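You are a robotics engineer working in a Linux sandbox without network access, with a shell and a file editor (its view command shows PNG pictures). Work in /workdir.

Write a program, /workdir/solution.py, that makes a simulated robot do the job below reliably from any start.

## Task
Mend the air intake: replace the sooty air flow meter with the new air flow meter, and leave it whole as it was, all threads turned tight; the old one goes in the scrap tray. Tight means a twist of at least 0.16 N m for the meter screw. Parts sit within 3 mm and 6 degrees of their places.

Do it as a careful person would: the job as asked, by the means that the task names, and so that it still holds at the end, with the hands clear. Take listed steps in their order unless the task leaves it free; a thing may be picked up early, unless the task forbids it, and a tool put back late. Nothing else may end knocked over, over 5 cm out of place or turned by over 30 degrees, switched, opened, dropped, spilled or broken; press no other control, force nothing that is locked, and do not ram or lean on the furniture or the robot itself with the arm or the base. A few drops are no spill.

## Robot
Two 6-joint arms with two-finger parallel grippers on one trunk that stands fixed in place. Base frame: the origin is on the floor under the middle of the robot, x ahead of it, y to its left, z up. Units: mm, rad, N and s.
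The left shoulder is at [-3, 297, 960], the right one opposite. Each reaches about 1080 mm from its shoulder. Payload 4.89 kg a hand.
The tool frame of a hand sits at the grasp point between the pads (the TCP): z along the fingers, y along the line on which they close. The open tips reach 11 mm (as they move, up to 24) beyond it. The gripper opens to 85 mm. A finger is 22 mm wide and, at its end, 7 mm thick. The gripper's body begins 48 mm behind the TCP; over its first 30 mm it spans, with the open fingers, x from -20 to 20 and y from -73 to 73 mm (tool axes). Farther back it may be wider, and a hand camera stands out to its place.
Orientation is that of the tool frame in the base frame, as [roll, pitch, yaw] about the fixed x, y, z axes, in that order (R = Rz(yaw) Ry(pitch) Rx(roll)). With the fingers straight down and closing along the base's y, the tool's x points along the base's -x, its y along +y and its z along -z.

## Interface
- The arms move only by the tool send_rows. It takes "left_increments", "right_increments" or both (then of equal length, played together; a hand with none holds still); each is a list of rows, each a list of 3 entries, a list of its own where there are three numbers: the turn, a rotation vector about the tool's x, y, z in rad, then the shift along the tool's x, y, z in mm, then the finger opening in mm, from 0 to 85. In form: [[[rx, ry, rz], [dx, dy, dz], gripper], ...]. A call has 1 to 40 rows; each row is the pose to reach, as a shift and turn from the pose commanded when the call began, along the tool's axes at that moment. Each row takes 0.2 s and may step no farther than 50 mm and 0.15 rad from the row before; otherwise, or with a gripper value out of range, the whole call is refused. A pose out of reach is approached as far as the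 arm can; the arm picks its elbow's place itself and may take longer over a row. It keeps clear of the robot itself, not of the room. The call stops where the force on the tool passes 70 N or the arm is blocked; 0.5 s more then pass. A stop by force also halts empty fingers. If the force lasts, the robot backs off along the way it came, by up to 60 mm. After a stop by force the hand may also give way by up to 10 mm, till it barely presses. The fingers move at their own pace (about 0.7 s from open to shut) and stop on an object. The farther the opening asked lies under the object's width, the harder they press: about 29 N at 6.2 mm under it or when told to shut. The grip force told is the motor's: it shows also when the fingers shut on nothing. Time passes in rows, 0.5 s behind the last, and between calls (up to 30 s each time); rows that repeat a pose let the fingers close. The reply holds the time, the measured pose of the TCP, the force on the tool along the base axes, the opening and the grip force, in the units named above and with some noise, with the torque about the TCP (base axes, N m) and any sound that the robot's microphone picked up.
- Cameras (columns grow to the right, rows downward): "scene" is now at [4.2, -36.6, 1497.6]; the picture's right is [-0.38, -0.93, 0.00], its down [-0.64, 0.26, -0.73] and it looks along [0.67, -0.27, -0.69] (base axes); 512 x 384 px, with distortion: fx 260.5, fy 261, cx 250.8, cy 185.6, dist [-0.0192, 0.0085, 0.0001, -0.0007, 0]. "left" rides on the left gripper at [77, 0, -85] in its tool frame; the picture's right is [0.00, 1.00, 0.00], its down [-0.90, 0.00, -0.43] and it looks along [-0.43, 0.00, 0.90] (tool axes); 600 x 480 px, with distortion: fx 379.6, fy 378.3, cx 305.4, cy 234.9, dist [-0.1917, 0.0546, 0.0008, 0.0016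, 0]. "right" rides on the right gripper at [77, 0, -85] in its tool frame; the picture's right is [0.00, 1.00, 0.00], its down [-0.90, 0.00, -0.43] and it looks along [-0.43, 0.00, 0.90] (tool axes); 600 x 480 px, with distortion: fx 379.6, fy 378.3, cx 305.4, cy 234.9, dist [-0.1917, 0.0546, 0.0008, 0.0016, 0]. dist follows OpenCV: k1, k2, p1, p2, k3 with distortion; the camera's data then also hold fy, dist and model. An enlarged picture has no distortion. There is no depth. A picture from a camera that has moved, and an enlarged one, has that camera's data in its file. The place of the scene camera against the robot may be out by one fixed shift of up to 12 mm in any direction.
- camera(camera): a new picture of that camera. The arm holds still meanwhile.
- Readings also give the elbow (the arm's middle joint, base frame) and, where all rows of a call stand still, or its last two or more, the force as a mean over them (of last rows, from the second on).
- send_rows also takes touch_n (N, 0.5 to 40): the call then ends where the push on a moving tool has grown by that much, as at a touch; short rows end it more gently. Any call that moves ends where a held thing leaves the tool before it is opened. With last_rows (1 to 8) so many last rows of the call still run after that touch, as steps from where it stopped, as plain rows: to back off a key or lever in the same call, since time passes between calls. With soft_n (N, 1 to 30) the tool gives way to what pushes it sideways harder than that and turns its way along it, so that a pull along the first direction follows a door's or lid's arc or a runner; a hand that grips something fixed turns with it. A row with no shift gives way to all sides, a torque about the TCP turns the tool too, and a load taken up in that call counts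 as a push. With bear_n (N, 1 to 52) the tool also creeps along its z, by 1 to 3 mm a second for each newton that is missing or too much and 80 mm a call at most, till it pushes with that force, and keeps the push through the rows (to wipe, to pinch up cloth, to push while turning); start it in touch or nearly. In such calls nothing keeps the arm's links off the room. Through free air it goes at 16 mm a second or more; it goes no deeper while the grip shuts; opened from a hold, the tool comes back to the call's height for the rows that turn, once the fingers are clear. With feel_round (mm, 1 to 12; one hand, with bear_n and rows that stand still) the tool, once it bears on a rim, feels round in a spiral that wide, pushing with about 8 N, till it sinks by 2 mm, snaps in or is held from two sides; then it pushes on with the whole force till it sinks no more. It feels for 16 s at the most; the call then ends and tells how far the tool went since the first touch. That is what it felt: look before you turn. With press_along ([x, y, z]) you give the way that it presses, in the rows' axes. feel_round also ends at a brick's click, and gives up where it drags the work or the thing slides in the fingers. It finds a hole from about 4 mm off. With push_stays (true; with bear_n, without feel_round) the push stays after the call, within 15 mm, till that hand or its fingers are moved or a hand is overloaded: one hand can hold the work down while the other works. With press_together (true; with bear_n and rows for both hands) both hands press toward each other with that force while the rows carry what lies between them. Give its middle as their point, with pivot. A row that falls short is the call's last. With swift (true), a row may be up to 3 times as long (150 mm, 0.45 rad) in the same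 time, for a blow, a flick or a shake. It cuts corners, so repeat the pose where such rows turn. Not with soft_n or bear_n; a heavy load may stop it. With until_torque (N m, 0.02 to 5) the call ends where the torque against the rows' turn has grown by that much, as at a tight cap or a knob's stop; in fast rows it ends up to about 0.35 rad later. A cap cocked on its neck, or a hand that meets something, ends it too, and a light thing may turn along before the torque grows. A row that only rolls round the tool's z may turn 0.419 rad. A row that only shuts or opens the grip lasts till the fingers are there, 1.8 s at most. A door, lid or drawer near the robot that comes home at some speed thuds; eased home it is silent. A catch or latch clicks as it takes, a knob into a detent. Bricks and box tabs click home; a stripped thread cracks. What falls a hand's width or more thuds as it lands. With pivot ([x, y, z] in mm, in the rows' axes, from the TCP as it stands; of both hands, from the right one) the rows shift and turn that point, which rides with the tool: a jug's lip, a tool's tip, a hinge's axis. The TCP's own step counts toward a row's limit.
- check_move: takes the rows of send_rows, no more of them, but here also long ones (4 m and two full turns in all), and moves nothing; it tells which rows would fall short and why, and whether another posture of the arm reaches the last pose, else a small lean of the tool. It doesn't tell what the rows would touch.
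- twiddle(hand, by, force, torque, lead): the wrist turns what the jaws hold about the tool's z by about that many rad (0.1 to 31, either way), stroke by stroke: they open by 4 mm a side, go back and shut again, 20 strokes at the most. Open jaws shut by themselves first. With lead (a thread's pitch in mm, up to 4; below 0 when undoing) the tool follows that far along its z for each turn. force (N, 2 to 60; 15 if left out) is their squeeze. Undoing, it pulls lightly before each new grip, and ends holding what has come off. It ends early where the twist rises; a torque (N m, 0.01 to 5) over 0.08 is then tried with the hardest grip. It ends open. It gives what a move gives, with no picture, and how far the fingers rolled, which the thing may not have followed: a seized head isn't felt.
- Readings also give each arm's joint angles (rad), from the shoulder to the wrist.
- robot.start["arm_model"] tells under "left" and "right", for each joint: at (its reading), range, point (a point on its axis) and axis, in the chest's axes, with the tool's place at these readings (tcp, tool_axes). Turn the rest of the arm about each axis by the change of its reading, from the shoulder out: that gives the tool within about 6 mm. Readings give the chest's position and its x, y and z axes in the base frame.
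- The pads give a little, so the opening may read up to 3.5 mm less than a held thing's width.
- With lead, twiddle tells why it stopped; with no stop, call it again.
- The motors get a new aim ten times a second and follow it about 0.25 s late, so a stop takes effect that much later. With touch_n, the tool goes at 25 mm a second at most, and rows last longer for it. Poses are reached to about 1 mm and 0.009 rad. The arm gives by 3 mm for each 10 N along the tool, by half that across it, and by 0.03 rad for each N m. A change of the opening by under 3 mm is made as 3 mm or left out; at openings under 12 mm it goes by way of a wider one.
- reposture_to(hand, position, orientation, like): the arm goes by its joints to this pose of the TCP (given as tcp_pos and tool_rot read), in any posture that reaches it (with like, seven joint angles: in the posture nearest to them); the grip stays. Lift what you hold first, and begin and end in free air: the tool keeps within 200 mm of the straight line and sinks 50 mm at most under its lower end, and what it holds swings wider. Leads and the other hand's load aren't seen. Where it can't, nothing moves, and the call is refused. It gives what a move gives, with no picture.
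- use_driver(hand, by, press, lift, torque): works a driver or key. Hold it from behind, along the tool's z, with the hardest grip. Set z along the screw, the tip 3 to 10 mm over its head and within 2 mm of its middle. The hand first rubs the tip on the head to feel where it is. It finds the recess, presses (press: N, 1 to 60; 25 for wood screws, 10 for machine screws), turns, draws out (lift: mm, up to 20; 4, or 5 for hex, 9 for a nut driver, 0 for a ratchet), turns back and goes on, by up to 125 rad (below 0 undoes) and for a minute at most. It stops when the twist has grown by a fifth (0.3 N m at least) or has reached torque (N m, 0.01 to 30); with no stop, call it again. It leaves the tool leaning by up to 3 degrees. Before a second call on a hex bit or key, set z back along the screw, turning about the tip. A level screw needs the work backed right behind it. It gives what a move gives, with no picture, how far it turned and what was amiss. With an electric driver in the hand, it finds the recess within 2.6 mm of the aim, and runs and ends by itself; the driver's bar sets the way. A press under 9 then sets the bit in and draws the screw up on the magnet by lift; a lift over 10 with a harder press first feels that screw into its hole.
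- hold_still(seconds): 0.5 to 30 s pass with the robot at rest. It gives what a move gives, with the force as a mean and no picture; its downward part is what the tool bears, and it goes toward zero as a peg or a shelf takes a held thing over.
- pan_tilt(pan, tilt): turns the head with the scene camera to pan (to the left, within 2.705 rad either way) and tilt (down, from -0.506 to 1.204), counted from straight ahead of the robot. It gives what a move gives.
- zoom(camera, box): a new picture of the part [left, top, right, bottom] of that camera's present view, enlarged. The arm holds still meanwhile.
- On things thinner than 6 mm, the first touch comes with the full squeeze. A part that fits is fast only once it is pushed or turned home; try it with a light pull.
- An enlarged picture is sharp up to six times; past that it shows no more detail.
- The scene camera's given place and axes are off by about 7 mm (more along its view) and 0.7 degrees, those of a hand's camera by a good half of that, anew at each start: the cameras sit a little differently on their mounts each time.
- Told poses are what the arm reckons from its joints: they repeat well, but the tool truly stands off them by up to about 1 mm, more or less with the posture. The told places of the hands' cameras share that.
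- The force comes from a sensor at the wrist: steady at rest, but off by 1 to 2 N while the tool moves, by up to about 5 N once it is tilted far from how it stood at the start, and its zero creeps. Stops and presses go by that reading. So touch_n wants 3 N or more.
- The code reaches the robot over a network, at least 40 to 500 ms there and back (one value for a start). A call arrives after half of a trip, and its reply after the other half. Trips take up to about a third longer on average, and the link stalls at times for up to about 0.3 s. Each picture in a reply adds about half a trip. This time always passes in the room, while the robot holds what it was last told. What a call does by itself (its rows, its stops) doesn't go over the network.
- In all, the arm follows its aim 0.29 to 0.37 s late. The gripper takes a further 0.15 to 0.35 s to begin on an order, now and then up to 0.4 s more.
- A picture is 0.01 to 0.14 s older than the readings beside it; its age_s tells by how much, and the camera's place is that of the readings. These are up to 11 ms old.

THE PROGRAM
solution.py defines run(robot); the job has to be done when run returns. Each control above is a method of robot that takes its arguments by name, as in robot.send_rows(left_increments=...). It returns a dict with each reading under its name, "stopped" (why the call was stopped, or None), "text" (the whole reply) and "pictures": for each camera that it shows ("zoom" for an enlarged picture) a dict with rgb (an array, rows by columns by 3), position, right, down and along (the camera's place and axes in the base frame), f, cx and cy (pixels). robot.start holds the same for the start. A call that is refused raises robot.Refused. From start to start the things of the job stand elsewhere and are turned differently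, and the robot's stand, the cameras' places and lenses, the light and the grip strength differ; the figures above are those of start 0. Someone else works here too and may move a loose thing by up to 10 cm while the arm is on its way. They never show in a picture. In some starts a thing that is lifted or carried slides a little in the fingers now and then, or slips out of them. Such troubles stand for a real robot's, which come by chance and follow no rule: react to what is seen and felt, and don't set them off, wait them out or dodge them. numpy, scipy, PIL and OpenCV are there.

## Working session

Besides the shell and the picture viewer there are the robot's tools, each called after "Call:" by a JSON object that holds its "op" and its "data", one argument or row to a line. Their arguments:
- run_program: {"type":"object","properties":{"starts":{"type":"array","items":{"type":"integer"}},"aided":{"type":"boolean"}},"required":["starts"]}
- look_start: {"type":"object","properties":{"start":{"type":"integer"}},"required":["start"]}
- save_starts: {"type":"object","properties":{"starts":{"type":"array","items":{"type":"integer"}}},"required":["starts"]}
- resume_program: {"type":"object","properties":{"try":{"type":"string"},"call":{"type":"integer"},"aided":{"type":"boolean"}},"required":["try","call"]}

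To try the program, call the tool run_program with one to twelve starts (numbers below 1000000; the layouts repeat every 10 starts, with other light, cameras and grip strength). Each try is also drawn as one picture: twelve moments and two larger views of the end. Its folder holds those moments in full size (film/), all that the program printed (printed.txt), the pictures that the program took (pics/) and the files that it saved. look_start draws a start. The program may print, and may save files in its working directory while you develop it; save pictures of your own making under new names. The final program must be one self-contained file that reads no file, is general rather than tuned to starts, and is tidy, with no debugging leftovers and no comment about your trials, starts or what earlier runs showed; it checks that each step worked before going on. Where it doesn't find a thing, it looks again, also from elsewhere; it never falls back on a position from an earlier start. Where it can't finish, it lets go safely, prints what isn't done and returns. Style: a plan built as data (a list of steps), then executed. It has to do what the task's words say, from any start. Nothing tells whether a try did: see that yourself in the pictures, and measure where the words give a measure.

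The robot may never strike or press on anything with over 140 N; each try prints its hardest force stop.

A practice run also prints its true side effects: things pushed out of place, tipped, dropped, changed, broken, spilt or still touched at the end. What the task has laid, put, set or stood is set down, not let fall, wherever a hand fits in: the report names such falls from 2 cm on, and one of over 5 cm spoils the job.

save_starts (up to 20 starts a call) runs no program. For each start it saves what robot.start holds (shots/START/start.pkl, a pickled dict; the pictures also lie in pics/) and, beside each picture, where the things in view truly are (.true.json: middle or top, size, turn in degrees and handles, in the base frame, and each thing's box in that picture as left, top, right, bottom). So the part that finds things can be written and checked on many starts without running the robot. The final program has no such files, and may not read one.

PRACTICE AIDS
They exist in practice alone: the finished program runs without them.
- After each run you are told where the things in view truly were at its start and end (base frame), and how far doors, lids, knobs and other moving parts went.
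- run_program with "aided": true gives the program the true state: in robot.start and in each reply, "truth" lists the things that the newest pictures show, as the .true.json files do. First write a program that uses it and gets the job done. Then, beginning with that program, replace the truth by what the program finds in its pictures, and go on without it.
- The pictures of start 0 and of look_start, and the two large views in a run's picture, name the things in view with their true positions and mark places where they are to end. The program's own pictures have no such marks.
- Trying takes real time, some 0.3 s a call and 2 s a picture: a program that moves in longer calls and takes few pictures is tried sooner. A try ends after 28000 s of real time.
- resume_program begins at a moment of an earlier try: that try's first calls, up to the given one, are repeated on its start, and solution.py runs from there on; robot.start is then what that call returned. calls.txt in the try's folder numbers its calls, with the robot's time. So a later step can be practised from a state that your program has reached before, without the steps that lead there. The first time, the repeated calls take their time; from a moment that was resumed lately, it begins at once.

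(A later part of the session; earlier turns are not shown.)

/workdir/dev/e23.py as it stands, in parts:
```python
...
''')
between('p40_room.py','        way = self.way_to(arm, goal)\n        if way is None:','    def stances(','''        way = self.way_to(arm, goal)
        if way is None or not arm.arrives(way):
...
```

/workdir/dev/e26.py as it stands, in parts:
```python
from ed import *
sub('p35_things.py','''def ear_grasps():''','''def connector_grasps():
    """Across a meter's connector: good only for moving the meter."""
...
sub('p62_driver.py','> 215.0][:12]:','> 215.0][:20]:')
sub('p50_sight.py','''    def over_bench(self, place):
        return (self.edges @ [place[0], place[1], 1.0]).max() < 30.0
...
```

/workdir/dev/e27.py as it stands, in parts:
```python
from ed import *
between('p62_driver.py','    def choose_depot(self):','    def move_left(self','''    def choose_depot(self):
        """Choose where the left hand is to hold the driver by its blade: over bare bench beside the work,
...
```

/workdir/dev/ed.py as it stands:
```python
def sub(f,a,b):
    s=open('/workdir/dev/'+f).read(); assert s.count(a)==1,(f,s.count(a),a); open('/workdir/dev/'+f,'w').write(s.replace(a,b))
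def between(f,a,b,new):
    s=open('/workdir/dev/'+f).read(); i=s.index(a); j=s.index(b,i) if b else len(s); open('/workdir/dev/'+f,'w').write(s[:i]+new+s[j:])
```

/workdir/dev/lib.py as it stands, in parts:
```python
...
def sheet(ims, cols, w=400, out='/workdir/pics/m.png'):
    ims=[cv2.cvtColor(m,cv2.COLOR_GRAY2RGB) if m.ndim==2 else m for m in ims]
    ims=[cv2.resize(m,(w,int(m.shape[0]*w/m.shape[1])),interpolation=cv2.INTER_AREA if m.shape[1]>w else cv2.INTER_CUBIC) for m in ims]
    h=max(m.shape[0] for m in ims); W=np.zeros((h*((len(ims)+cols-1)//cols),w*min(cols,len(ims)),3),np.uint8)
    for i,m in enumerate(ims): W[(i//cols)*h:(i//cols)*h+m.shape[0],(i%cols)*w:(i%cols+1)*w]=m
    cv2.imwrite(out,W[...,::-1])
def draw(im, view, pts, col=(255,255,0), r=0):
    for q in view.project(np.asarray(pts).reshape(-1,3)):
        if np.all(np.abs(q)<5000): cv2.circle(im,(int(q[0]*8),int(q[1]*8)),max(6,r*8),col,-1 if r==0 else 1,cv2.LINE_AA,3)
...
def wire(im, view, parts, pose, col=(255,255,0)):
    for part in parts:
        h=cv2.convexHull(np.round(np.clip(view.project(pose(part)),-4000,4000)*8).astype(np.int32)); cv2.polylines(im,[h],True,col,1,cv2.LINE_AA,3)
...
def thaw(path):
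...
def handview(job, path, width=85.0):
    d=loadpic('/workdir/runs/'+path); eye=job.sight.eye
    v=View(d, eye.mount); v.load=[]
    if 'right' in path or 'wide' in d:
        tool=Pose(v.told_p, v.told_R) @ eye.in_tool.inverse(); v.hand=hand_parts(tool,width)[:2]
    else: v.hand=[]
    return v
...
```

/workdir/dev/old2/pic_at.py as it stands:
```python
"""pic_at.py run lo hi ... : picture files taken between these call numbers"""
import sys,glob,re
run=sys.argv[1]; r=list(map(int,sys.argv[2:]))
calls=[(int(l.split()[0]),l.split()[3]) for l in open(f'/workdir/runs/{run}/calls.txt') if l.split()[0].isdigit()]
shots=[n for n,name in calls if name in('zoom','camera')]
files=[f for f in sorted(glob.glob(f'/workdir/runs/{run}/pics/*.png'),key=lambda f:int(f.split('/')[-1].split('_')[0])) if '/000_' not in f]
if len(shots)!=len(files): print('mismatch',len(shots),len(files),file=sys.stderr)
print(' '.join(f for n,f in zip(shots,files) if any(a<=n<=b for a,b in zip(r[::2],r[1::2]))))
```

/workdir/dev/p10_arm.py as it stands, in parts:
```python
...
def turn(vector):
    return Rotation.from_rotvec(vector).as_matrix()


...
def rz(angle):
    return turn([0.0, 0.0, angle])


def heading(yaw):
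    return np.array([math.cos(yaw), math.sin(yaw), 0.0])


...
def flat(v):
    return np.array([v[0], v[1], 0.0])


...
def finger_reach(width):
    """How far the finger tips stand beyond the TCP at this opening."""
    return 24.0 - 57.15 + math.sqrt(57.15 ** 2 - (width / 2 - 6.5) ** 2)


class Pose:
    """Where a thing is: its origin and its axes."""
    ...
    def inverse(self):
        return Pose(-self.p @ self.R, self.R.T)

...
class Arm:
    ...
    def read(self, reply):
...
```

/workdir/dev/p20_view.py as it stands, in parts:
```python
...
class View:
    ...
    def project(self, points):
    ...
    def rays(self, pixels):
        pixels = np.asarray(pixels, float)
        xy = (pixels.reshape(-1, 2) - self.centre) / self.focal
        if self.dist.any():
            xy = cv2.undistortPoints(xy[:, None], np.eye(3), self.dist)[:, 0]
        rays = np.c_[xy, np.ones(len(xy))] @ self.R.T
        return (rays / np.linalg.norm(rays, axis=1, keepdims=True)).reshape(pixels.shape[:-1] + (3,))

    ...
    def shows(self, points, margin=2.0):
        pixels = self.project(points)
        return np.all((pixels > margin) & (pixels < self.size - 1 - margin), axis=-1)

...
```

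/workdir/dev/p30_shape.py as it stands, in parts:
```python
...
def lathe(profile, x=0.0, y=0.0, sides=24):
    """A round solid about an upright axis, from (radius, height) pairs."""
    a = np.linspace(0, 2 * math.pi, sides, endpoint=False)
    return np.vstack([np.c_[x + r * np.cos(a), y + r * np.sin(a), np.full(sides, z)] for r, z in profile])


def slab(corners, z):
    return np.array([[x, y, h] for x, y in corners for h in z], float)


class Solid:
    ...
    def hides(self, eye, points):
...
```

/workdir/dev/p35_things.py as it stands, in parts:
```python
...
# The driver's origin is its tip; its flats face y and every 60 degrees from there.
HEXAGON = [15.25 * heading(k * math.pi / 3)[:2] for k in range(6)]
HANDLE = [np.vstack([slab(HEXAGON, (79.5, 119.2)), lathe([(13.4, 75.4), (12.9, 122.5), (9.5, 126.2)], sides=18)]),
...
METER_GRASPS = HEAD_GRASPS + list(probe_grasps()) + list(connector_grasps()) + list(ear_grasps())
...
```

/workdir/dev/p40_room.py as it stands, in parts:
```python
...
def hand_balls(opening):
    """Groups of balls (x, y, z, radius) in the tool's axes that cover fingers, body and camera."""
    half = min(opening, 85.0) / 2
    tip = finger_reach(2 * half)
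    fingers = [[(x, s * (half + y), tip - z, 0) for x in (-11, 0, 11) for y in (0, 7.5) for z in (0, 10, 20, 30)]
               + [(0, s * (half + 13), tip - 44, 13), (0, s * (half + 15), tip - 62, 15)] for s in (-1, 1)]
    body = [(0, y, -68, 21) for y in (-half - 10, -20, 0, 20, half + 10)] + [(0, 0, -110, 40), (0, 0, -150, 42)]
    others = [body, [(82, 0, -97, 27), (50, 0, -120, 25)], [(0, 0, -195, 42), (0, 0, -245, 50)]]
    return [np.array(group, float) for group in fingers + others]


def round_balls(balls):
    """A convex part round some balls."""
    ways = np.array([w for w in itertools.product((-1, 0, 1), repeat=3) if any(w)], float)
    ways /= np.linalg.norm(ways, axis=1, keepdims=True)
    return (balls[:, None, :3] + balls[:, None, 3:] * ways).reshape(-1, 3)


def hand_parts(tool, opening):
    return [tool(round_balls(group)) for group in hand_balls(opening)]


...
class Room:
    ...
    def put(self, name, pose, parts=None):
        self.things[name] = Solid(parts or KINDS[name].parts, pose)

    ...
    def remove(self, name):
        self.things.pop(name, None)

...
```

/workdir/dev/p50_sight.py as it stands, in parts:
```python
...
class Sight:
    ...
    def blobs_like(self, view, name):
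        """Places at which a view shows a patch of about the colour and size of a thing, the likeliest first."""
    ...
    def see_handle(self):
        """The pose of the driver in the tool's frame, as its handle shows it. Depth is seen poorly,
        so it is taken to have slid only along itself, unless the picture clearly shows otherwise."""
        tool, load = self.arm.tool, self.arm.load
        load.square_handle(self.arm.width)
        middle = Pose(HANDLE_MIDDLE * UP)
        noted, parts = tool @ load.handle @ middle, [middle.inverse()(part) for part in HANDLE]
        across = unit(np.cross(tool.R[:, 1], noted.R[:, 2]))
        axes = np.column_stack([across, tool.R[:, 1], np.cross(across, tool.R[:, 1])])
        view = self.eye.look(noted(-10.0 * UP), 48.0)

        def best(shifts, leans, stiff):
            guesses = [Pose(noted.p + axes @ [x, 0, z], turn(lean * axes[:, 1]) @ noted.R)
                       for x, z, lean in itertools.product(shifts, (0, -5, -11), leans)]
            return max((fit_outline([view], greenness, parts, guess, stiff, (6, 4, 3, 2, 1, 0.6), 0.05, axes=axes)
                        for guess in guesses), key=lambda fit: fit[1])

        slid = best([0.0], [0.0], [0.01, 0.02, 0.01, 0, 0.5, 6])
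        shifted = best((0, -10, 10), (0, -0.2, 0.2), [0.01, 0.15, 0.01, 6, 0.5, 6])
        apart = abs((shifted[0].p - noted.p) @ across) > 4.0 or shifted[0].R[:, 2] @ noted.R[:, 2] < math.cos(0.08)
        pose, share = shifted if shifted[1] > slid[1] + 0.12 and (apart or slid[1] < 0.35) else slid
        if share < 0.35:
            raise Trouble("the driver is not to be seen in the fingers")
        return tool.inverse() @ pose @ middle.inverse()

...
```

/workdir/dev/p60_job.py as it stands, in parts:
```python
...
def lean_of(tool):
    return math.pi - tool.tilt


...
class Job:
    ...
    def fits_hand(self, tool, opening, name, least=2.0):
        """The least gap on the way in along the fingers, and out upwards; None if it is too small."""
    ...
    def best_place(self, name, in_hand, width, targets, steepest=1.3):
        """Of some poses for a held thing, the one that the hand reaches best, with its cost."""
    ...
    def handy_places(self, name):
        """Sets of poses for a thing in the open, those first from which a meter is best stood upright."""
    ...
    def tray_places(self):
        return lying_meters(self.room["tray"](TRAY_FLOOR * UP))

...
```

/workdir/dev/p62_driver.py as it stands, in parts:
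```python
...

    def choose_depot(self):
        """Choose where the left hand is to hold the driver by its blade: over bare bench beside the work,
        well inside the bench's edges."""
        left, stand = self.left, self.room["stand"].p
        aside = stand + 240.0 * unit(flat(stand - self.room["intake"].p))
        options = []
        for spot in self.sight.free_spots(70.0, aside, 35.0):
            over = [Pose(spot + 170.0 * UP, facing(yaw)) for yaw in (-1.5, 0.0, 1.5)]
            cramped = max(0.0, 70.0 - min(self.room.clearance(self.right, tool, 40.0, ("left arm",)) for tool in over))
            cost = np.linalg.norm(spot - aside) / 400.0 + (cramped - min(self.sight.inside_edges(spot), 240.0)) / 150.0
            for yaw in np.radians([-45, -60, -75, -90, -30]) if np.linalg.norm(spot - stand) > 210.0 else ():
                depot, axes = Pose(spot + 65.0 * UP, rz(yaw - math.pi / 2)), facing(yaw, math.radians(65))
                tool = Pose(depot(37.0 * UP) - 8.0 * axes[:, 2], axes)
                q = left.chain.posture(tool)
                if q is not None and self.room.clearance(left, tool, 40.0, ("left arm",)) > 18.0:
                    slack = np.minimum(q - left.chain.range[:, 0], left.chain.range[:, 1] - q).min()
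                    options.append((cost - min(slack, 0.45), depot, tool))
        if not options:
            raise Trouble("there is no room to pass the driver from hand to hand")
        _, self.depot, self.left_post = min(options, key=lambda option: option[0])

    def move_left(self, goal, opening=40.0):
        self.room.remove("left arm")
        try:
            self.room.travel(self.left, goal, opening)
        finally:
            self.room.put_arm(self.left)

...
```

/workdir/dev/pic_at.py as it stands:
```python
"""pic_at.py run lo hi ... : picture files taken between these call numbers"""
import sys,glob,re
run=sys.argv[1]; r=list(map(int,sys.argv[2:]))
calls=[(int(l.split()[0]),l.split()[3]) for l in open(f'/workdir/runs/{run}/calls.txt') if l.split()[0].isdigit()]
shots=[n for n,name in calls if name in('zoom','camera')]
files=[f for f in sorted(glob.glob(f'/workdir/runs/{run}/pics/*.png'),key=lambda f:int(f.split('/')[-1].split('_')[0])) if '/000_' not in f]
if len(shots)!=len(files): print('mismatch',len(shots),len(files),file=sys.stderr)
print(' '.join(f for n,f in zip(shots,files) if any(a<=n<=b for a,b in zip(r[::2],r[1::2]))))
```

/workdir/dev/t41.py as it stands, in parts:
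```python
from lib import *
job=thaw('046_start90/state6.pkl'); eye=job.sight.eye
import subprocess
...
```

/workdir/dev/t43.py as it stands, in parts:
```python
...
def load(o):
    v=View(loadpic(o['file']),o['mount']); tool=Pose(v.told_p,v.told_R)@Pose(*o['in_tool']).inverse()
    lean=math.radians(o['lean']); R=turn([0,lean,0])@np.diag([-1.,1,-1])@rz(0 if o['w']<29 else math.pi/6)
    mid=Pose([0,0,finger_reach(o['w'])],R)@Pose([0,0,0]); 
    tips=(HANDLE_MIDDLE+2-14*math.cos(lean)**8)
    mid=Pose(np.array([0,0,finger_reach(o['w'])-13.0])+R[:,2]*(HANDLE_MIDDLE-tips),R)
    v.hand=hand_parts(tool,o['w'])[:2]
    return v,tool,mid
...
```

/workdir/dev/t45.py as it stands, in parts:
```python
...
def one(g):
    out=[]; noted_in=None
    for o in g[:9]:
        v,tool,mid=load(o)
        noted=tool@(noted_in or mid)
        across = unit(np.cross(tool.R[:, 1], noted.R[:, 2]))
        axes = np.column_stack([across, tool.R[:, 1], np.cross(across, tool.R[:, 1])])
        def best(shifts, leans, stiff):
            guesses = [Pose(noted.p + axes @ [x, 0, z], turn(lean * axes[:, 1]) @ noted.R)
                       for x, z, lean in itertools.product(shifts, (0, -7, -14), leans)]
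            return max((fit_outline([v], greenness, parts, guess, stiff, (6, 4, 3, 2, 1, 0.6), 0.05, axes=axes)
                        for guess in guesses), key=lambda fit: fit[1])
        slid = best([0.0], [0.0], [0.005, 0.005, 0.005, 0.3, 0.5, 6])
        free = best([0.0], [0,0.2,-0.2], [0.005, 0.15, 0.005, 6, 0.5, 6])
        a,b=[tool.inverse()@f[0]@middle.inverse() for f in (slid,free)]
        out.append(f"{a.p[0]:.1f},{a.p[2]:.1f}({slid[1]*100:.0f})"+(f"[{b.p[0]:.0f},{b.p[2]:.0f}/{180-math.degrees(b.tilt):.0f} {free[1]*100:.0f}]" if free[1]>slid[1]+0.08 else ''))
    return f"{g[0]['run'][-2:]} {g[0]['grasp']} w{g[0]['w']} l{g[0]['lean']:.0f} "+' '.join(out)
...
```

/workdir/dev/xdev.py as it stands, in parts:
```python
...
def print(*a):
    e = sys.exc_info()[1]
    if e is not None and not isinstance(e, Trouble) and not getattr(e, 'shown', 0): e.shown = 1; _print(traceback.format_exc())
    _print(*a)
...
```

```bash
cd /workdir/dev; cat > e28.py <<'E'
from ed import *
old=open('/workdir/dev/old2/p62_driver.py').read()
between('p62_driver.py','    def choose_depot','    def move_left',old[old.index('    def choose_depot'):old.index('    def move_left')])
between('p35_things.py','HEXAGON = ','HANDLE_MIDDLE','''HEXAGON = np.array([heading(k * math.pi / 3)[:2] for k in range(6)])
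HANDLE = [lathe([(11.7, 56.3), (12.3, 62.3), (10.4, 68.6)], sides=18), lathe([(10.4, 68.6), (13.5, 76)], sides=18),
          np.vstack([slab(15.3 * HEXAGON, (79.3, 119)), slab(13.8 * HEXAGON, (75.6, 122.7))]),
          lathe([(11.8, 124), (9.5, 126.4)], sides=18)]
''')
sub('p50_sight.py','(0, -5, -11)','(0, -7, -14)')
sub('p50_sight.py','[0.01, 0.02, 0.01, 0, 0.5, 6]','[0.005, 0.005, 0.005, 0.3, 0.5, 6]')
sub('p50_sight.py','[0.01, 0.15, 0.01, 6, 0.5, 6]','[0.005, 0.15, 0.005, 6, 0.5, 6]')
E
python3 e28.py; grep -n "def model" -A8 t43.py; grep -v "^\[" ../runs/046_start90/printed.txt | uniq -c | cut -c1-150;  grep -v "^\[" ../runs/046_start95/printed.txt | uniq -c | cut -c1-150; grep -n -B8 "met something on the way" ../runs/046_start90/printed.txt | grep -v check_move | cut -c1-200 | head -60
```

```text
5:def model(a=(11.7,56.3,12.3,62.3,10.4,68.6,13.5,76,15.3,79.3,119,13.8,75.6,122.7,11.8,124,9.5,126.4)):
6-    return [lathe([a[0:2],a[2:4],a[4:6]],sides=24), lathe([a[4:6],a[6:8]],sides=24),
7-            np.vstack([slab(hexa(a[8]),a[9:11]),slab(hexa(a[11]),a[12:14])]), lathe([a[14:16],a[16:18]],sides=24)]
8-def load(o):
9-    v=View(loadpic(o['file']),o['mount']); tool=Pose(v.told_p,v.told_R)@Pose(*o['in_tool']).inverse()
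10-    lean=math.radians(o['lean']); R=turn([0,lean,0])@np.diag([-1.,1,-1])@rz(0 if o['w']<29 else math.pi/6)
11-    mid=Pose([0,0,finger_reach(o['w'])],R)@Pose([0,0,0]); 
12-    tips=(HANDLE_MIDDLE+2-14*math.cos(lean)**8)
13-    mid=Pose(np.array([0,0,finger_reach(o['w'])-13.0])+R[:,2]*(HANDLE_MIDDLE-tips),R)
      1 fetch the driver: the driver slipped out of the fingers
      2 fetch the driver: the hand cannot get at the driver
      2 fetch the driver: the fingers met something on the way to the driver
      5 fetch the driver: the driver met the left fingers
      1 ..............................................................................................................................................
      1 fetch the driver: the driver slipped out of the fingers
      2 fetch the driver: the driver met the left fingers
      1 drive the second screw tight: the driver does not turn the screw down
      1 stand the driver in its rack: the driver slipped out of the fingers
      1 stand the driver in its rack: the fingers met something on the way to the driver
      1 stand the driver in its rack: the hand cannot get at the driver
      1 stand the driver in its rack: the driver slipped out of the fingers
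      3 stand the driver in its rack: the driver met something on its way down
      1 stand the driver in its rack: the driver slipped out of the fingers
      1 stand the driver in its rack: the driver met the left fingers
      1 stand the driver in its rack: the left fingers did not close on the driver's blade
      1 ..............................................................................................................................................
71-[ 140  230.3] find_loose [driver] -> P([ 943.64 -376.99  754.61] y-31.7 t90.7)  cpu 2.6
72-[ 140  230.3]      shares [0.8, 0.8, 0.66, 0.38, 0.34, 0.38]
73-[ 140  230.3] choose_grasp RAISED the hand cannot get at the driver
74-[ 140  230.3] choose_grasp  -> G(w6.0 z[ 0.98  0.17 -0.  ] y[-0.17  0.98  0.  ])  cpu 2.2
75-[ 143  237.5]   still_there [driver] -> True  
76-[ 143  237.5]        shares [0.82]
77-[ 144  240.4]        stop: stopped in row 9 (right hand): the force on the tool changed by as much as was asked; the commanded pose now lies on the row's line, as far along as the tool go
78-[ 144  240.4]   feel [P([ 955.03 -346.34  771.18] y-120.3 t161.6), 6.00, 5.00] -> 26.94 r p=[ 948.5 -342.8  797.1] f=[ 0.9 -1.4  1.3] m=[0.13 0.07 0.05] w=19.6 q5=-1.08 
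79:[ 144  240.4] take RAISED the fingers met something on the way to the driver
80:fetch the driver: the fingers met something on the way to the driver
--
83-[ 155  254.1] find_loose [driver] -> P([ 943.37 -376.94  754.41] y-32.0 t90.8)  cpu 2.2
84-[ 155  254.1]      shares [0.81, 0.69, 0.81, 0.27, 0.29, 0.31]
85-[ 155  254.1] choose_grasp RAISED the hand cannot get at the driver
86-[ 155  254.1] choose_grasp  -> G(w6.0 z[ 0.98  0.17 -0.  ] y[ 0.17 -0.98  0.  ])  
87-[ 158  261.1]   still_there [driver] -> True  
88-[ 158  261.1]        shares [0.54]
89-[ 159  264.3]        stop: stopped in row 10 (right hand): the force on the tool changed by as much as was asked; the commanded pose now lies on the row's line, as far along as the tool g
90-[ 159  264.3]   feel [P([ 955.33 -346.59  771.14] y59.5 t163.5), 6.00, 5.00] -> 20.70 r p=[ 951.4 -343.8  791.3] f=[-0.2 -0.2  0.1] m=[ 0.06 -0.03  0.04] w=20.0 q5=2.06 
91:[ 159  264.3] take RAISED the fingers met something on the way to the driver
92:fetch the driver: the fingers met something on the way to the driver
```

```bash
cd /workdir/dev; cat > t47.py <<'E'
from lib import *
import subprocess
j=thaw('046_start90/state6.pkl')
fs=subprocess.check_output('python3 pic_at.py 046_start90 125 143',shell=True).decode().split()
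print(fs)
ims=[]
drv=None
for f in fs:
    v=handview(j,f.replace('/workdir/runs/',''))
    im=v.rgb.copy()
    for n,s in j.room.things.items():
        if n in('bench','left arm','driver'): continue
        wire(im,v,s.parts,Pose(np.zeros(3)))
    ims.append(im)
sheet(ims,3,520)
print({k:v.pose for k,v in j.room.things.items()})
E
python3 t47.py
```

```text
['/workdir/runs/046_start90/pics/160_zoom.png', '/workdir/runs/046_start90/pics/163_zoom.png', '/workdir/runs/046_start90/pics/167_zoom.png', '/workdir/runs/046_start90/pics/170_zoom.png']
{'bench': P([ 615.053 -119.771  739.794] y0.0 t0.0), 'stand': P([ 615.053 -119.771  739.794] y146.2 t0.0), 'intake': P([ 813.046 -269.593  834.794] y-45.0 t0.0), 'leaflet': P([ 890.733 -113.205  739.794] y-28.2 t0.0), 'tray': P([ 931.856 -515.291  739.794] y135.0 t0.0), 'driver': P([1039.943 -402.52   744.794] y-20.1 t0.0), 'rack': P([1031.345 -399.159  739.794] y-25.4 t0.0), 'old meter': P([ 813.046 -269.593  834.794] y-45.0 t0.0), 'new meter': P([ 595.512 -150.331  789.794] y119.4 t0.0), 'left arm': P([0. 0. 0.] y0.0 t0.0)}
```

View /workdir/pics/m.png

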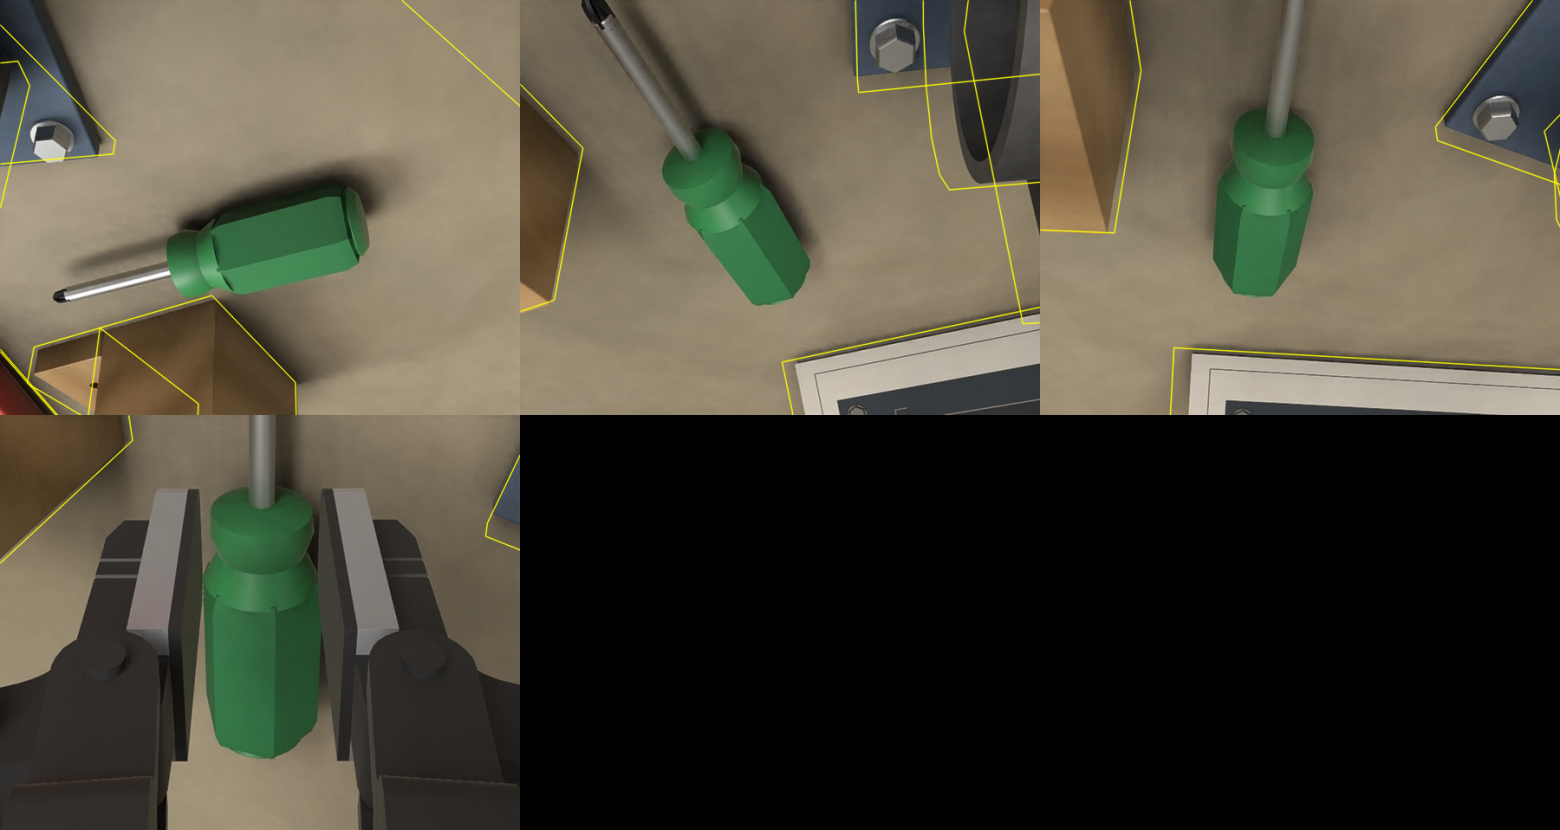

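```bash
cd /workdir/dev; cat > t48.py <<'E'
from lib import *
import glob
def hb2(opening):
    half = min(opening, 85.0) / 2
    tip = finger_reach(2 * half)
    a, b = np.array([half + 22, tip - 51]), np.array([52 + 0.16 * half, -64 - 0.55 * half])
    return [np.array([(0, s * y, z, 11) for y, z in np.linspace(a, b, 3)]) for s in (-1, 1)]
j=thaw('046_start99/state11.pkl'); L=j.left
print(L.tool,L.width)
ims=[]
for f in sorted(glob.glob('/workdir/runs/046_start99/pics/*_right.png'),key=lambda f:int(f.split('/')[-1].split('_')[0]))[10:]:
    v=handview(j,f.replace('/workdir/runs/',''))
    pts=L.tool([[0,-60,-65],[0,60,-65],[0,0,0]])
    if v.shows(pts).all() and abs(v.rays(v.project(pts[2]))@L.tool.R[:,1])<0.6:
        im=v.rgb.copy()
        wire(im,v,hand_parts(L.tool,L.width)[:3],Pose(np.zeros(3)))
        wire(im,v,[round_balls(g) for g in hb2(L.width)],L.tool,(0,255,255))
        c=v.project(L.tool([0,0,-50])).astype(int); x=np.clip(c[0]-130,0,340); y=np.clip(c[1]-130,0,220)
        ims.append(im[y:y+260,x:x+260]); print(f)
sheet(ims[:3],3,520)
E
python3 t48.py
```

```text
P([660.6 116.6 843. ] y135.0 t115.2) 5.6
/workdir/runs/046_start99/pics/727_right.png
/workdir/runs/046_start99/pics/761_right.png
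/workdir/runs/046_start99/pics/839_right.png
/workdir/runs/046_start99/pics/967_right.png
/workdir/runs/046_start99/pics/1001_right.png
/workdir/runs/046_start99/pics/1070_right.png
```

View /workdir/pics/m.png

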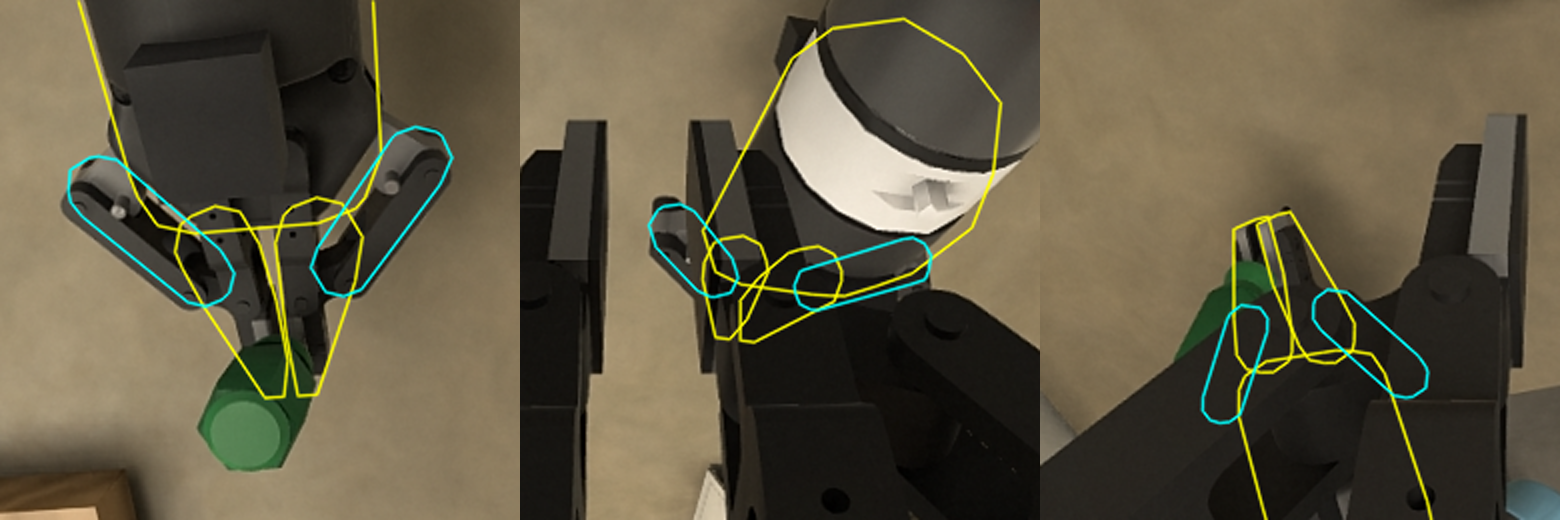

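```bash
cd /workdir/dev; cat > e29.py <<'E'
from ed import *
sub('p40_room.py','''    body = [(0, y, -68, 21) for y in (-half - 10, -20, 0, 20, half + 10)] + [(0, 0, -110, 40), (0, 0, -150, 42)]
    others = [body, [(82, 0, -97, 27), (50, 0, -120, 25)], [(0, 0, -195, 42), (0, 0, -245, 50)]]
    return [np.array(group, float) for group in fingers + others]
''','''    links = [np.linspace((0, s * (half + 21), tip - 50, 11), (0, s * (53 + 0.18 * half), -62 - 0.58 * half, 11), 4) for s in (-1, 1)]
    body = [(0, y, -68, 21) for y in (-half - 5, -20, 0, 20, half + 5)] + [(0, 0, -110, 40), (0, 0, -150, 42)]
    others = [body, [(82, 0, -97, 27), (50, 0, -120, 25)], [(0, 0, -195, 42), (0, 0, -245, 50)]]
    return [np.array(group, float) for group in fingers + links + others]
''')
sub('p40_room.py','cover fingers, body and camera','cover fingers, links, body and camera')
E
python3 e29.py; grep -n -A400 "==== 11" ../runs/046_start99/printed.txt | grep -v "check_move\|shares" | cut -c1-190 | head -60
```

```text
254:[ 473  967.4] ==== 11 lay the old meter in the scrap tray
255-[ 476  971.9]   find_standing [tray] -> P([ 905.92 -482.81  740.2 ] y116.7 t0.0)  
256-[ 477  971.9] tray_holds_meter [] -> False  
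257-[ 477  971.9] choose_grasp  -> G(w28.0 z[ 0.    0.71 -0.71] y[-1.  0.  0.])  
258-[ 480  981.0]   feel [P([ 804.63 -277.15  867.6 ] y-135.1 t135.0), 6.00, 5.00] -> 0.36 r p=[ 804.5 -278.   867.4] f=[ 2.2 -2.8  2.8] m=[0.04 0.45 0.33] w=41.6 q5=-0.80 
259-[ 481  983.2]   grip [0.00] -> 28.10 r p=[ 804.6 -277.2  867.3] f=[ 0.2 -1.6  2.3] m=[0.09 0.54 0.36] w=28.1 q5=-0.80 
260-[ 481  983.2] take [old meter, G(w28.0 z[ 0.    0.71 -0.71] y[-1.  0.  0.])] -> None  
261-[ 482  987.8]      SOUND: heard: pop
262-[ 482  987.8] feel [P([ 804.6  -277.32  952.49] y-135.0 t135.0), 30.00, 5.00] -> 0.39 r p=[ 805.2 -277.9  952.1] f=[ 1.9 -2.2  1.9] m=[0.01 0.39 0.26] w=28.1 q5=-0.80 
263-[ 482  987.8] place_for_load  -> P([ 901.09 -473.45  767.12] y30.0 t68.3)  
264-[ 484  992.1]    stop: stopped in row 14 (right hand): the held thing left the tool; the commanded pose is now the measured one
265-[ 484  992.1]    SOUND: heard: thud
266-lay the old meter in the scrap tray: the old meter slipped out of the fingers
267-[ 486  996.1]   grip [14.00] -> 14.00 r p=[ 885.8 -445.9  892.4] f=[0.  0.3 0.4] m=[-0.04 -0.01  0.  ] w=14.0 q5=-2.19 
268-[ 486  996.1] recover [] -> None  
269-[ 489  998.9]   find_standing [tray] -> P([ 906.16 -483.39  740.2 ] y116.7 t0.0)  
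270-[ 490  998.9] tray_holds_meter [] -> False  
271-[ 746 1418.0]   find_loose RAISED the old meter is not to be found
273-[ 746 1418.0] find_near RAISED the old meter is not to be found
275-lay the old meter in the scrap tray: the old meter is not to be found
276-[ 747 1421.5] recover [] -> None  
277-[ 750 1425.3]   find_standing [tray] -> P([ 907.29 -480.95  740.2 ] y116.6 t0.0)  
278-[ 751 1425.3] tray_holds_meter [] -> False  
279-[ 984 1812.1]   find_loose RAISED the old meter is not to be found
281-[ 984 1812.1] find_near RAISED the old meter is not to be found
283-lay the old meter in the scrap tray: the old meter is not to be found
284-[ 985 1815.6] recover [] -> None  
285-[ 988 1819.3]   find_standing [tray] -> P([ 907.5  -481.05  740.2 ] y116.5 t0.0)  
286-[ 989 1819.3] tray_holds_meter [] -> False  
287-[1033 1891.7]   find_loose [old meter] -> P([ 988.69 -297.77  759.08] y-95.2 t179.8)  cpu 9.4
289-[1033 1891.7] find_near [old meter] -> P([ 988.69 -297.77  759.08] y-95.2 t179.8)  cpu 9.4
291-[1033 1891.7] choose_grasp RAISED the hand cannot get at the old meter
292-[1033 1891.7] choose_grasp RAISED the hand cannot get at the old meter
293-[1033 1891.7]   choose_push [old meter] -> [P([ 991.24 -323.54  790.29] y-132.4 t157.1), P([ 966.74 -281.11  790.29] y-132.4 t157.1)]  
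294-[1036 1904.4]   feel [P([ 991.24 -323.54  790.29] y-132.4 t157.1), 6.00, 5.00] -> 0.41 r p=[ 991.4 -323.3  790.7] f=[ 1.1 -1.2  1.2] m=[0.08 0.24 0.08] w=0.0 q5=-0.92 
295-[1037 1908.2]   feel [P([ 966.74 -281.11  790.29] y-132.4 t157.1), 8.00, 4.00] -> -0.21 r p=[ 966.5 -281.   790.5] f=[ 1.5 -1.6  1.4] m=[0.12 0.25 0.11] w=0.0 q5=-0.87 
296-[1040 1914.2]   grip [50.00] -> 49.70 r p=[ 968.3 -283.2  860.7] f=[ 0.7 -1.1 -0.1] m=[0.12 0.13 0.05] w=49.7 q5=-0.87 
297-[1040 1914.2] nudge [old meter] -> None  
298-lay the old meter in the scrap tray: the hand cannot get at the old meter
299-[1041 1916.6] recover [] -> None  
300-[1044 1920.2]   find_standing [tray] -> P([ 906.15 -483.33  740.2 ] y116.7 t0.0)  
301-[1045 1920.2] tray_holds_meter [] -> False  
302-[1060 1947.8]   find_loose [old meter] -> P([ 970.66 -255.83  758.46] y-90.7 t179.7)  cpu 3.0
304-[1060 1947.8] find_near [old meter] -> P([ 970.66 -255.83  758.46] y-90.7 t179.7)  cpu 3.3
306-[1060 1947.8] choose_grasp RAISED the hand cannot get at the old meter
307-[1060 1947.8] choose_grasp RAISED the hand cannot get at the old meter
308-[1060 1947.8]   choose_push [old meter] -> [P([ 987.45 -298.1   771.62] y150.1 t157.1), P([ 962.95 -255.67  771.62] y150.1 t157.1)]  
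309-[1063 1960.9]   feel [P([ 987.45 -298.1   771.62] y150.1 t157.1), 6.00, 5.00] -> -0.02 r p=[ 987.4 -298.   771.6] f=[1.6 0.  0.7] m=[-0.01  0.28 -0.04] w=0.0 q5=0.53 
310-[1064 1964.6]   feel [P([ 962.95 -255.67  771.62] y150.1 t157.1), 8.00, 4.00] -> 0.07 r p=[ 963.2 -255.6  771.7] f=[1.9 1.1 1. ] m=[-0.13  0.3  -0.1 ] w=0.0 q5=0.58 
311-[1067 1969.7]   grip [50.00] -> 50.40 r p=[ 964.4 -258.2  841.7] f=[1.7 0.5 0.6] m=[-0.07  0.28 -0.07] w=50.4 q5=0.57 
312-[1067 1969.7] nudge [old meter] -> None  
313-lay the old meter in the scrap tray: the hand cannot get at the old meter
314-[1068 1972.1] recover [] -> None  
315-[1071 1975.5]   find_standing [tray] -> P([ 907.42 -480.97  740.2 ] y116.5 t0.0)  
316-[1072 1975.5] tray_holds_meter [] -> False  
317-[1078 1987.7] find_near [old meter] -> P([ 946.27 -218.37  758.96] y-84.4 t179.7)  
319-[1078 1987.7] choose_grasp RAISED the hand cannot get at the old meter
320-[1078 1987.7] choose_grasp RAISED the hand cannot get at the old meter
321-[1078 1987.7]   choose_push [old meter] -> [P([ 962.93 -244.88  788.47] y152.7 t134.2), P([ 928.28 -210.23  788.47] y152.7 t134.2)]  cpu 1.3
322-[1081 2001.1]        stop: stopped in row 14 (right hand): the force on the tool changed by as much as was asked; the commanded pose now lies on the row's line, as far along as the tool 
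```

```bash
cd /workdir/dev; cat > t49.py <<'E'
from lib import *
j=thaw('046_start99/state11.pkl'); j.room.remove('old meter')
j.right.load=None
name='old meter'
for p in ([970.66,-255.83,758.46],[946.27,-218.37,758.96],[650,-300,758.5],[560,-60,758.5]):
    pose=Pose(p,rz(-1.58)@turn([math.pi,0,0])); j.room.put(name,pose)
    n=0;ok=[]
    for g in METER_GRASPS:
        t=pose@g.tool
        if lean_of(t)<1.0:
            n+=1
            gap=j.fits_hand(t,g.width+14,name)
            if gap is not None: ok.append(g)
    print(p,n,len(ok),collections.Counter(g.width for g in ok), j.room.gap(np.array([[*p,0]]),(name,'bench')))
    for g in ok[:6]:
        print('   ',g.width,g.tool.R[:,2],j.best_place(name,g.tool.inverse(),g.width,j.tray_places())[0],[j.best_place(name,g.tool.inverse(),g.width,pl)[0] for pl in j.handy_places(name)])
print(j.room['leaflet'],j.room['intake'],j.room['stand'],j.room['rack'])
E
python3 t49.py;  grep -n -A400 "==== 11" ../runs/046_start99/printed.txt | grep  "find_near\|find_loose" | cut -c1-190 | tail -12
```

```text
[970.66, -255.83, 758.46] 54 9 Counter({16.0: 8, 23.2: 1}) 51.16416600000002
    16.0 [-0.692 -0.085  0.717] inf [inf, inf, inf]
    16.0 [ 0.419 -0.556  0.717] inf [inf, inf, inf]
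    16.0 [ 0.549 -0.429  0.717] inf [inf, inf, inf]
    16.0 [ 0.641 -0.272  0.717] inf [inf, inf, inf]
    16.0 [-0.692 -0.085  0.717] inf [inf, inf, inf]
    16.0 [ 0.419 -0.556  0.717] inf [inf, inf, inf]
[946.27, -218.37, 758.96] 54 12 Counter({16.0: 11, 23.2: 1}) 69.36580199999992
    16.0 [-0.692 -0.085  0.717] inf [inf, inf, inf]
    16.0 [ 0.085 -0.692  0.717] inf [inf, inf, inf]
    16.0 [ 0.261 -0.646  0.717] inf [inf, inf, inf]
    16.0 [ 0.419 -0.556  0.717] inf [inf, inf, inf]
    16.0 [ 0.549 -0.429  0.717] inf [inf, inf, inf]
    16.0 [ 0.641 -0.272  0.717] inf [inf, inf, inf]
[650, -300, 758.5] 54 37 Counter({16.0: 36, 23.2: 1}) 52.03249999999997
    16.0 [0.692 0.085 0.717] inf [inf, inf, inf]
    16.0 [0.646 0.261 0.717] inf [inf, inf, inf]
    16.0 [0.556 0.419 0.717] inf [inf, inf, inf]
    16.0 [0.429 0.549 0.717] inf [inf, inf, inf]
    16.0 [0.272 0.641 0.717] inf [inf, inf, inf]
    16.0 [0.097 0.69  0.717] inf [inf, inf, inf]
[560, -60, 758.5] 54 35 Counter({16.0: 33, 23.2: 2}) 34.10770000000002
    16.0 [0.692 0.085 0.717] inf [inf, inf, inf]
    16.0 [0.429 0.549 0.717] inf [inf, inf, inf]
    16.0 [0.272 0.641 0.717] inf [inf, inf, inf]
    16.0 [0.097 0.69  0.717] inf [inf, inf, inf]
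    16.0 [-0.085  0.692  0.717] inf [inf, inf, inf]
    16.0 [-0.261  0.646  0.717] inf [inf, inf, inf]
P([1054.406 -166.479  740.198] y-39.3 t0.0) P([ 813.397 -268.404  835.198] y-45.1 t0.0) P([ 626.076 -109.431  740.198] y135.1 t0.0) P([1059.319 -335.322  740.198] y-5.7 t0.0)
279-[ 984 1812.1]   find_loose RAISED the old meter is not to be found
281-[ 984 1812.1] find_near RAISED the old meter is not to be found
287-[1033 1891.7]   find_loose [old meter] -> P([ 988.69 -297.77  759.08] y-95.2 t179.8)  cpu 9.4
289-[1033 1891.7] find_near [old meter] -> P([ 988.69 -297.77  759.08] y-95.2 t179.8)  cpu 9.4
302-[1060 1947.8]   find_loose [old meter] -> P([ 970.66 -255.83  758.46] y-90.7 t179.7)  cpu 3.0
304-[1060 1947.8] find_near [old meter] -> P([ 970.66 -255.83  758.46] y-90.7 t179.7)  cpu 3.3
317-[1078 1987.7] find_near [old meter] -> P([ 946.27 -218.37  758.96] y-84.4 t179.7)  
330-[1103 2034.3]   find_loose [old meter] -> P([ 946.33 -218.19  758.66] y-84.4 t179.8)  cpu 3.3
332-[1103 2034.3] find_near [old meter] -> P([ 946.33 -218.19  758.66] y-84.4 t179.8)  cpu 3.6
345-[1121 2074.7] find_near [old meter] -> P([ 923.34 -179.    758.86] y-82.0 t179.7)  
358-[1139 2114.8] find_near [old meter] -> P([ 884.3  -157.54  758.71] y-77.6 t179.7)  
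371-[1157 2153.9] find_near [old meter] -> P([ 852.7  -129.25  759.29] y-83.2 t179.6)  
```

```bash
cd /workdir/dev; cat > t50.py <<'E'
from lib import *
import subprocess
j=thaw('046_start99/state11.pkl'); j.room.remove('old meter'); j.right.load=None
true=np.array([988.69,-297.77,765.])
fs=subprocess.check_output('python3 pic_at.py 046_start99 490 746 989 1033',shell=True).decode().split()
ims=[]
for f in fs:
    if 'right' not in f: continue
    v=handview(j,f.replace('/workdir/runs/',''),14.0)
    hid=[n for n,s in j.room.things.items() if s.hides(v.p,true[None])[0]]
    B=j.sight.blobs_like(v,'old meter')
    print(f[-14:],v.p.round(),v.shows(true),hid,[(tuple(b[:2].round().astype(int)),'HIT' if np.linalg.norm(flat(b-true))<35 else '') for b in B].__repr__().replace('np.int64',''))
    if v.shows(true) and not hid and len(ims)<6:
        im=v.rgb.copy(); draw(im,v,[true],r=22)
        if B: draw(im,v,B,(255,0,0),r=5)
        ims.append(im)
sheet(ims,3,520)
E
python3 t50.py
```

```text
/547_right.png [ 898. -538. 1124.] True [] [(((996), (-316)), 'HIT')]
/559_right.png [ 900. -399. 1124.] False [] []
/562_right.png [ 590.  -50. 1124.] True [] []
/565_right.png [ 662. -169. 1124.] False [] []
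/708_right.png [ 523.    4. 1124.] True [] []
/712_right.png [ 648. -203. 1124.] True [] []
/715_right.png [ 765.  -17. 1124.] True [] [(((683), (-53)), '')]
/727_right.png [ 649.  191. 1124.] False [] [(((578), (88)), ''), (((663), (183)), ''), (((637), (-52)), ''), (((601), (-167)), '')]
/758_right.png [ 277.   27. 1124.] False [] []
/761_right.png [ 407.  216. 1125.] False [] [(((660), (74)), '')]
/773_right.png [ 826. -195. 1097.] True [] [(((910), (-416)), ''), (((1020), (-300)), 'HIT')]
/794_right.png [ 712.  103. 1051.] False [] []
/798_right.png [ 797. -390. 1124.] False [] []
/801_right.png [ 863. -346. 1051.] False [] []
/804_right.png [ 863. -537. 1051.] False [] []
1052_right.png [ 901. -400. 1124.] False [] []
1055_right.png [ 898. -538. 1124.] True [] [(((996), (-317)), 'HIT')]
1067_right.png [ 591.  -50. 1125.] True [] []
1070_right.png [ 662. -169. 1124.] False [] []
```

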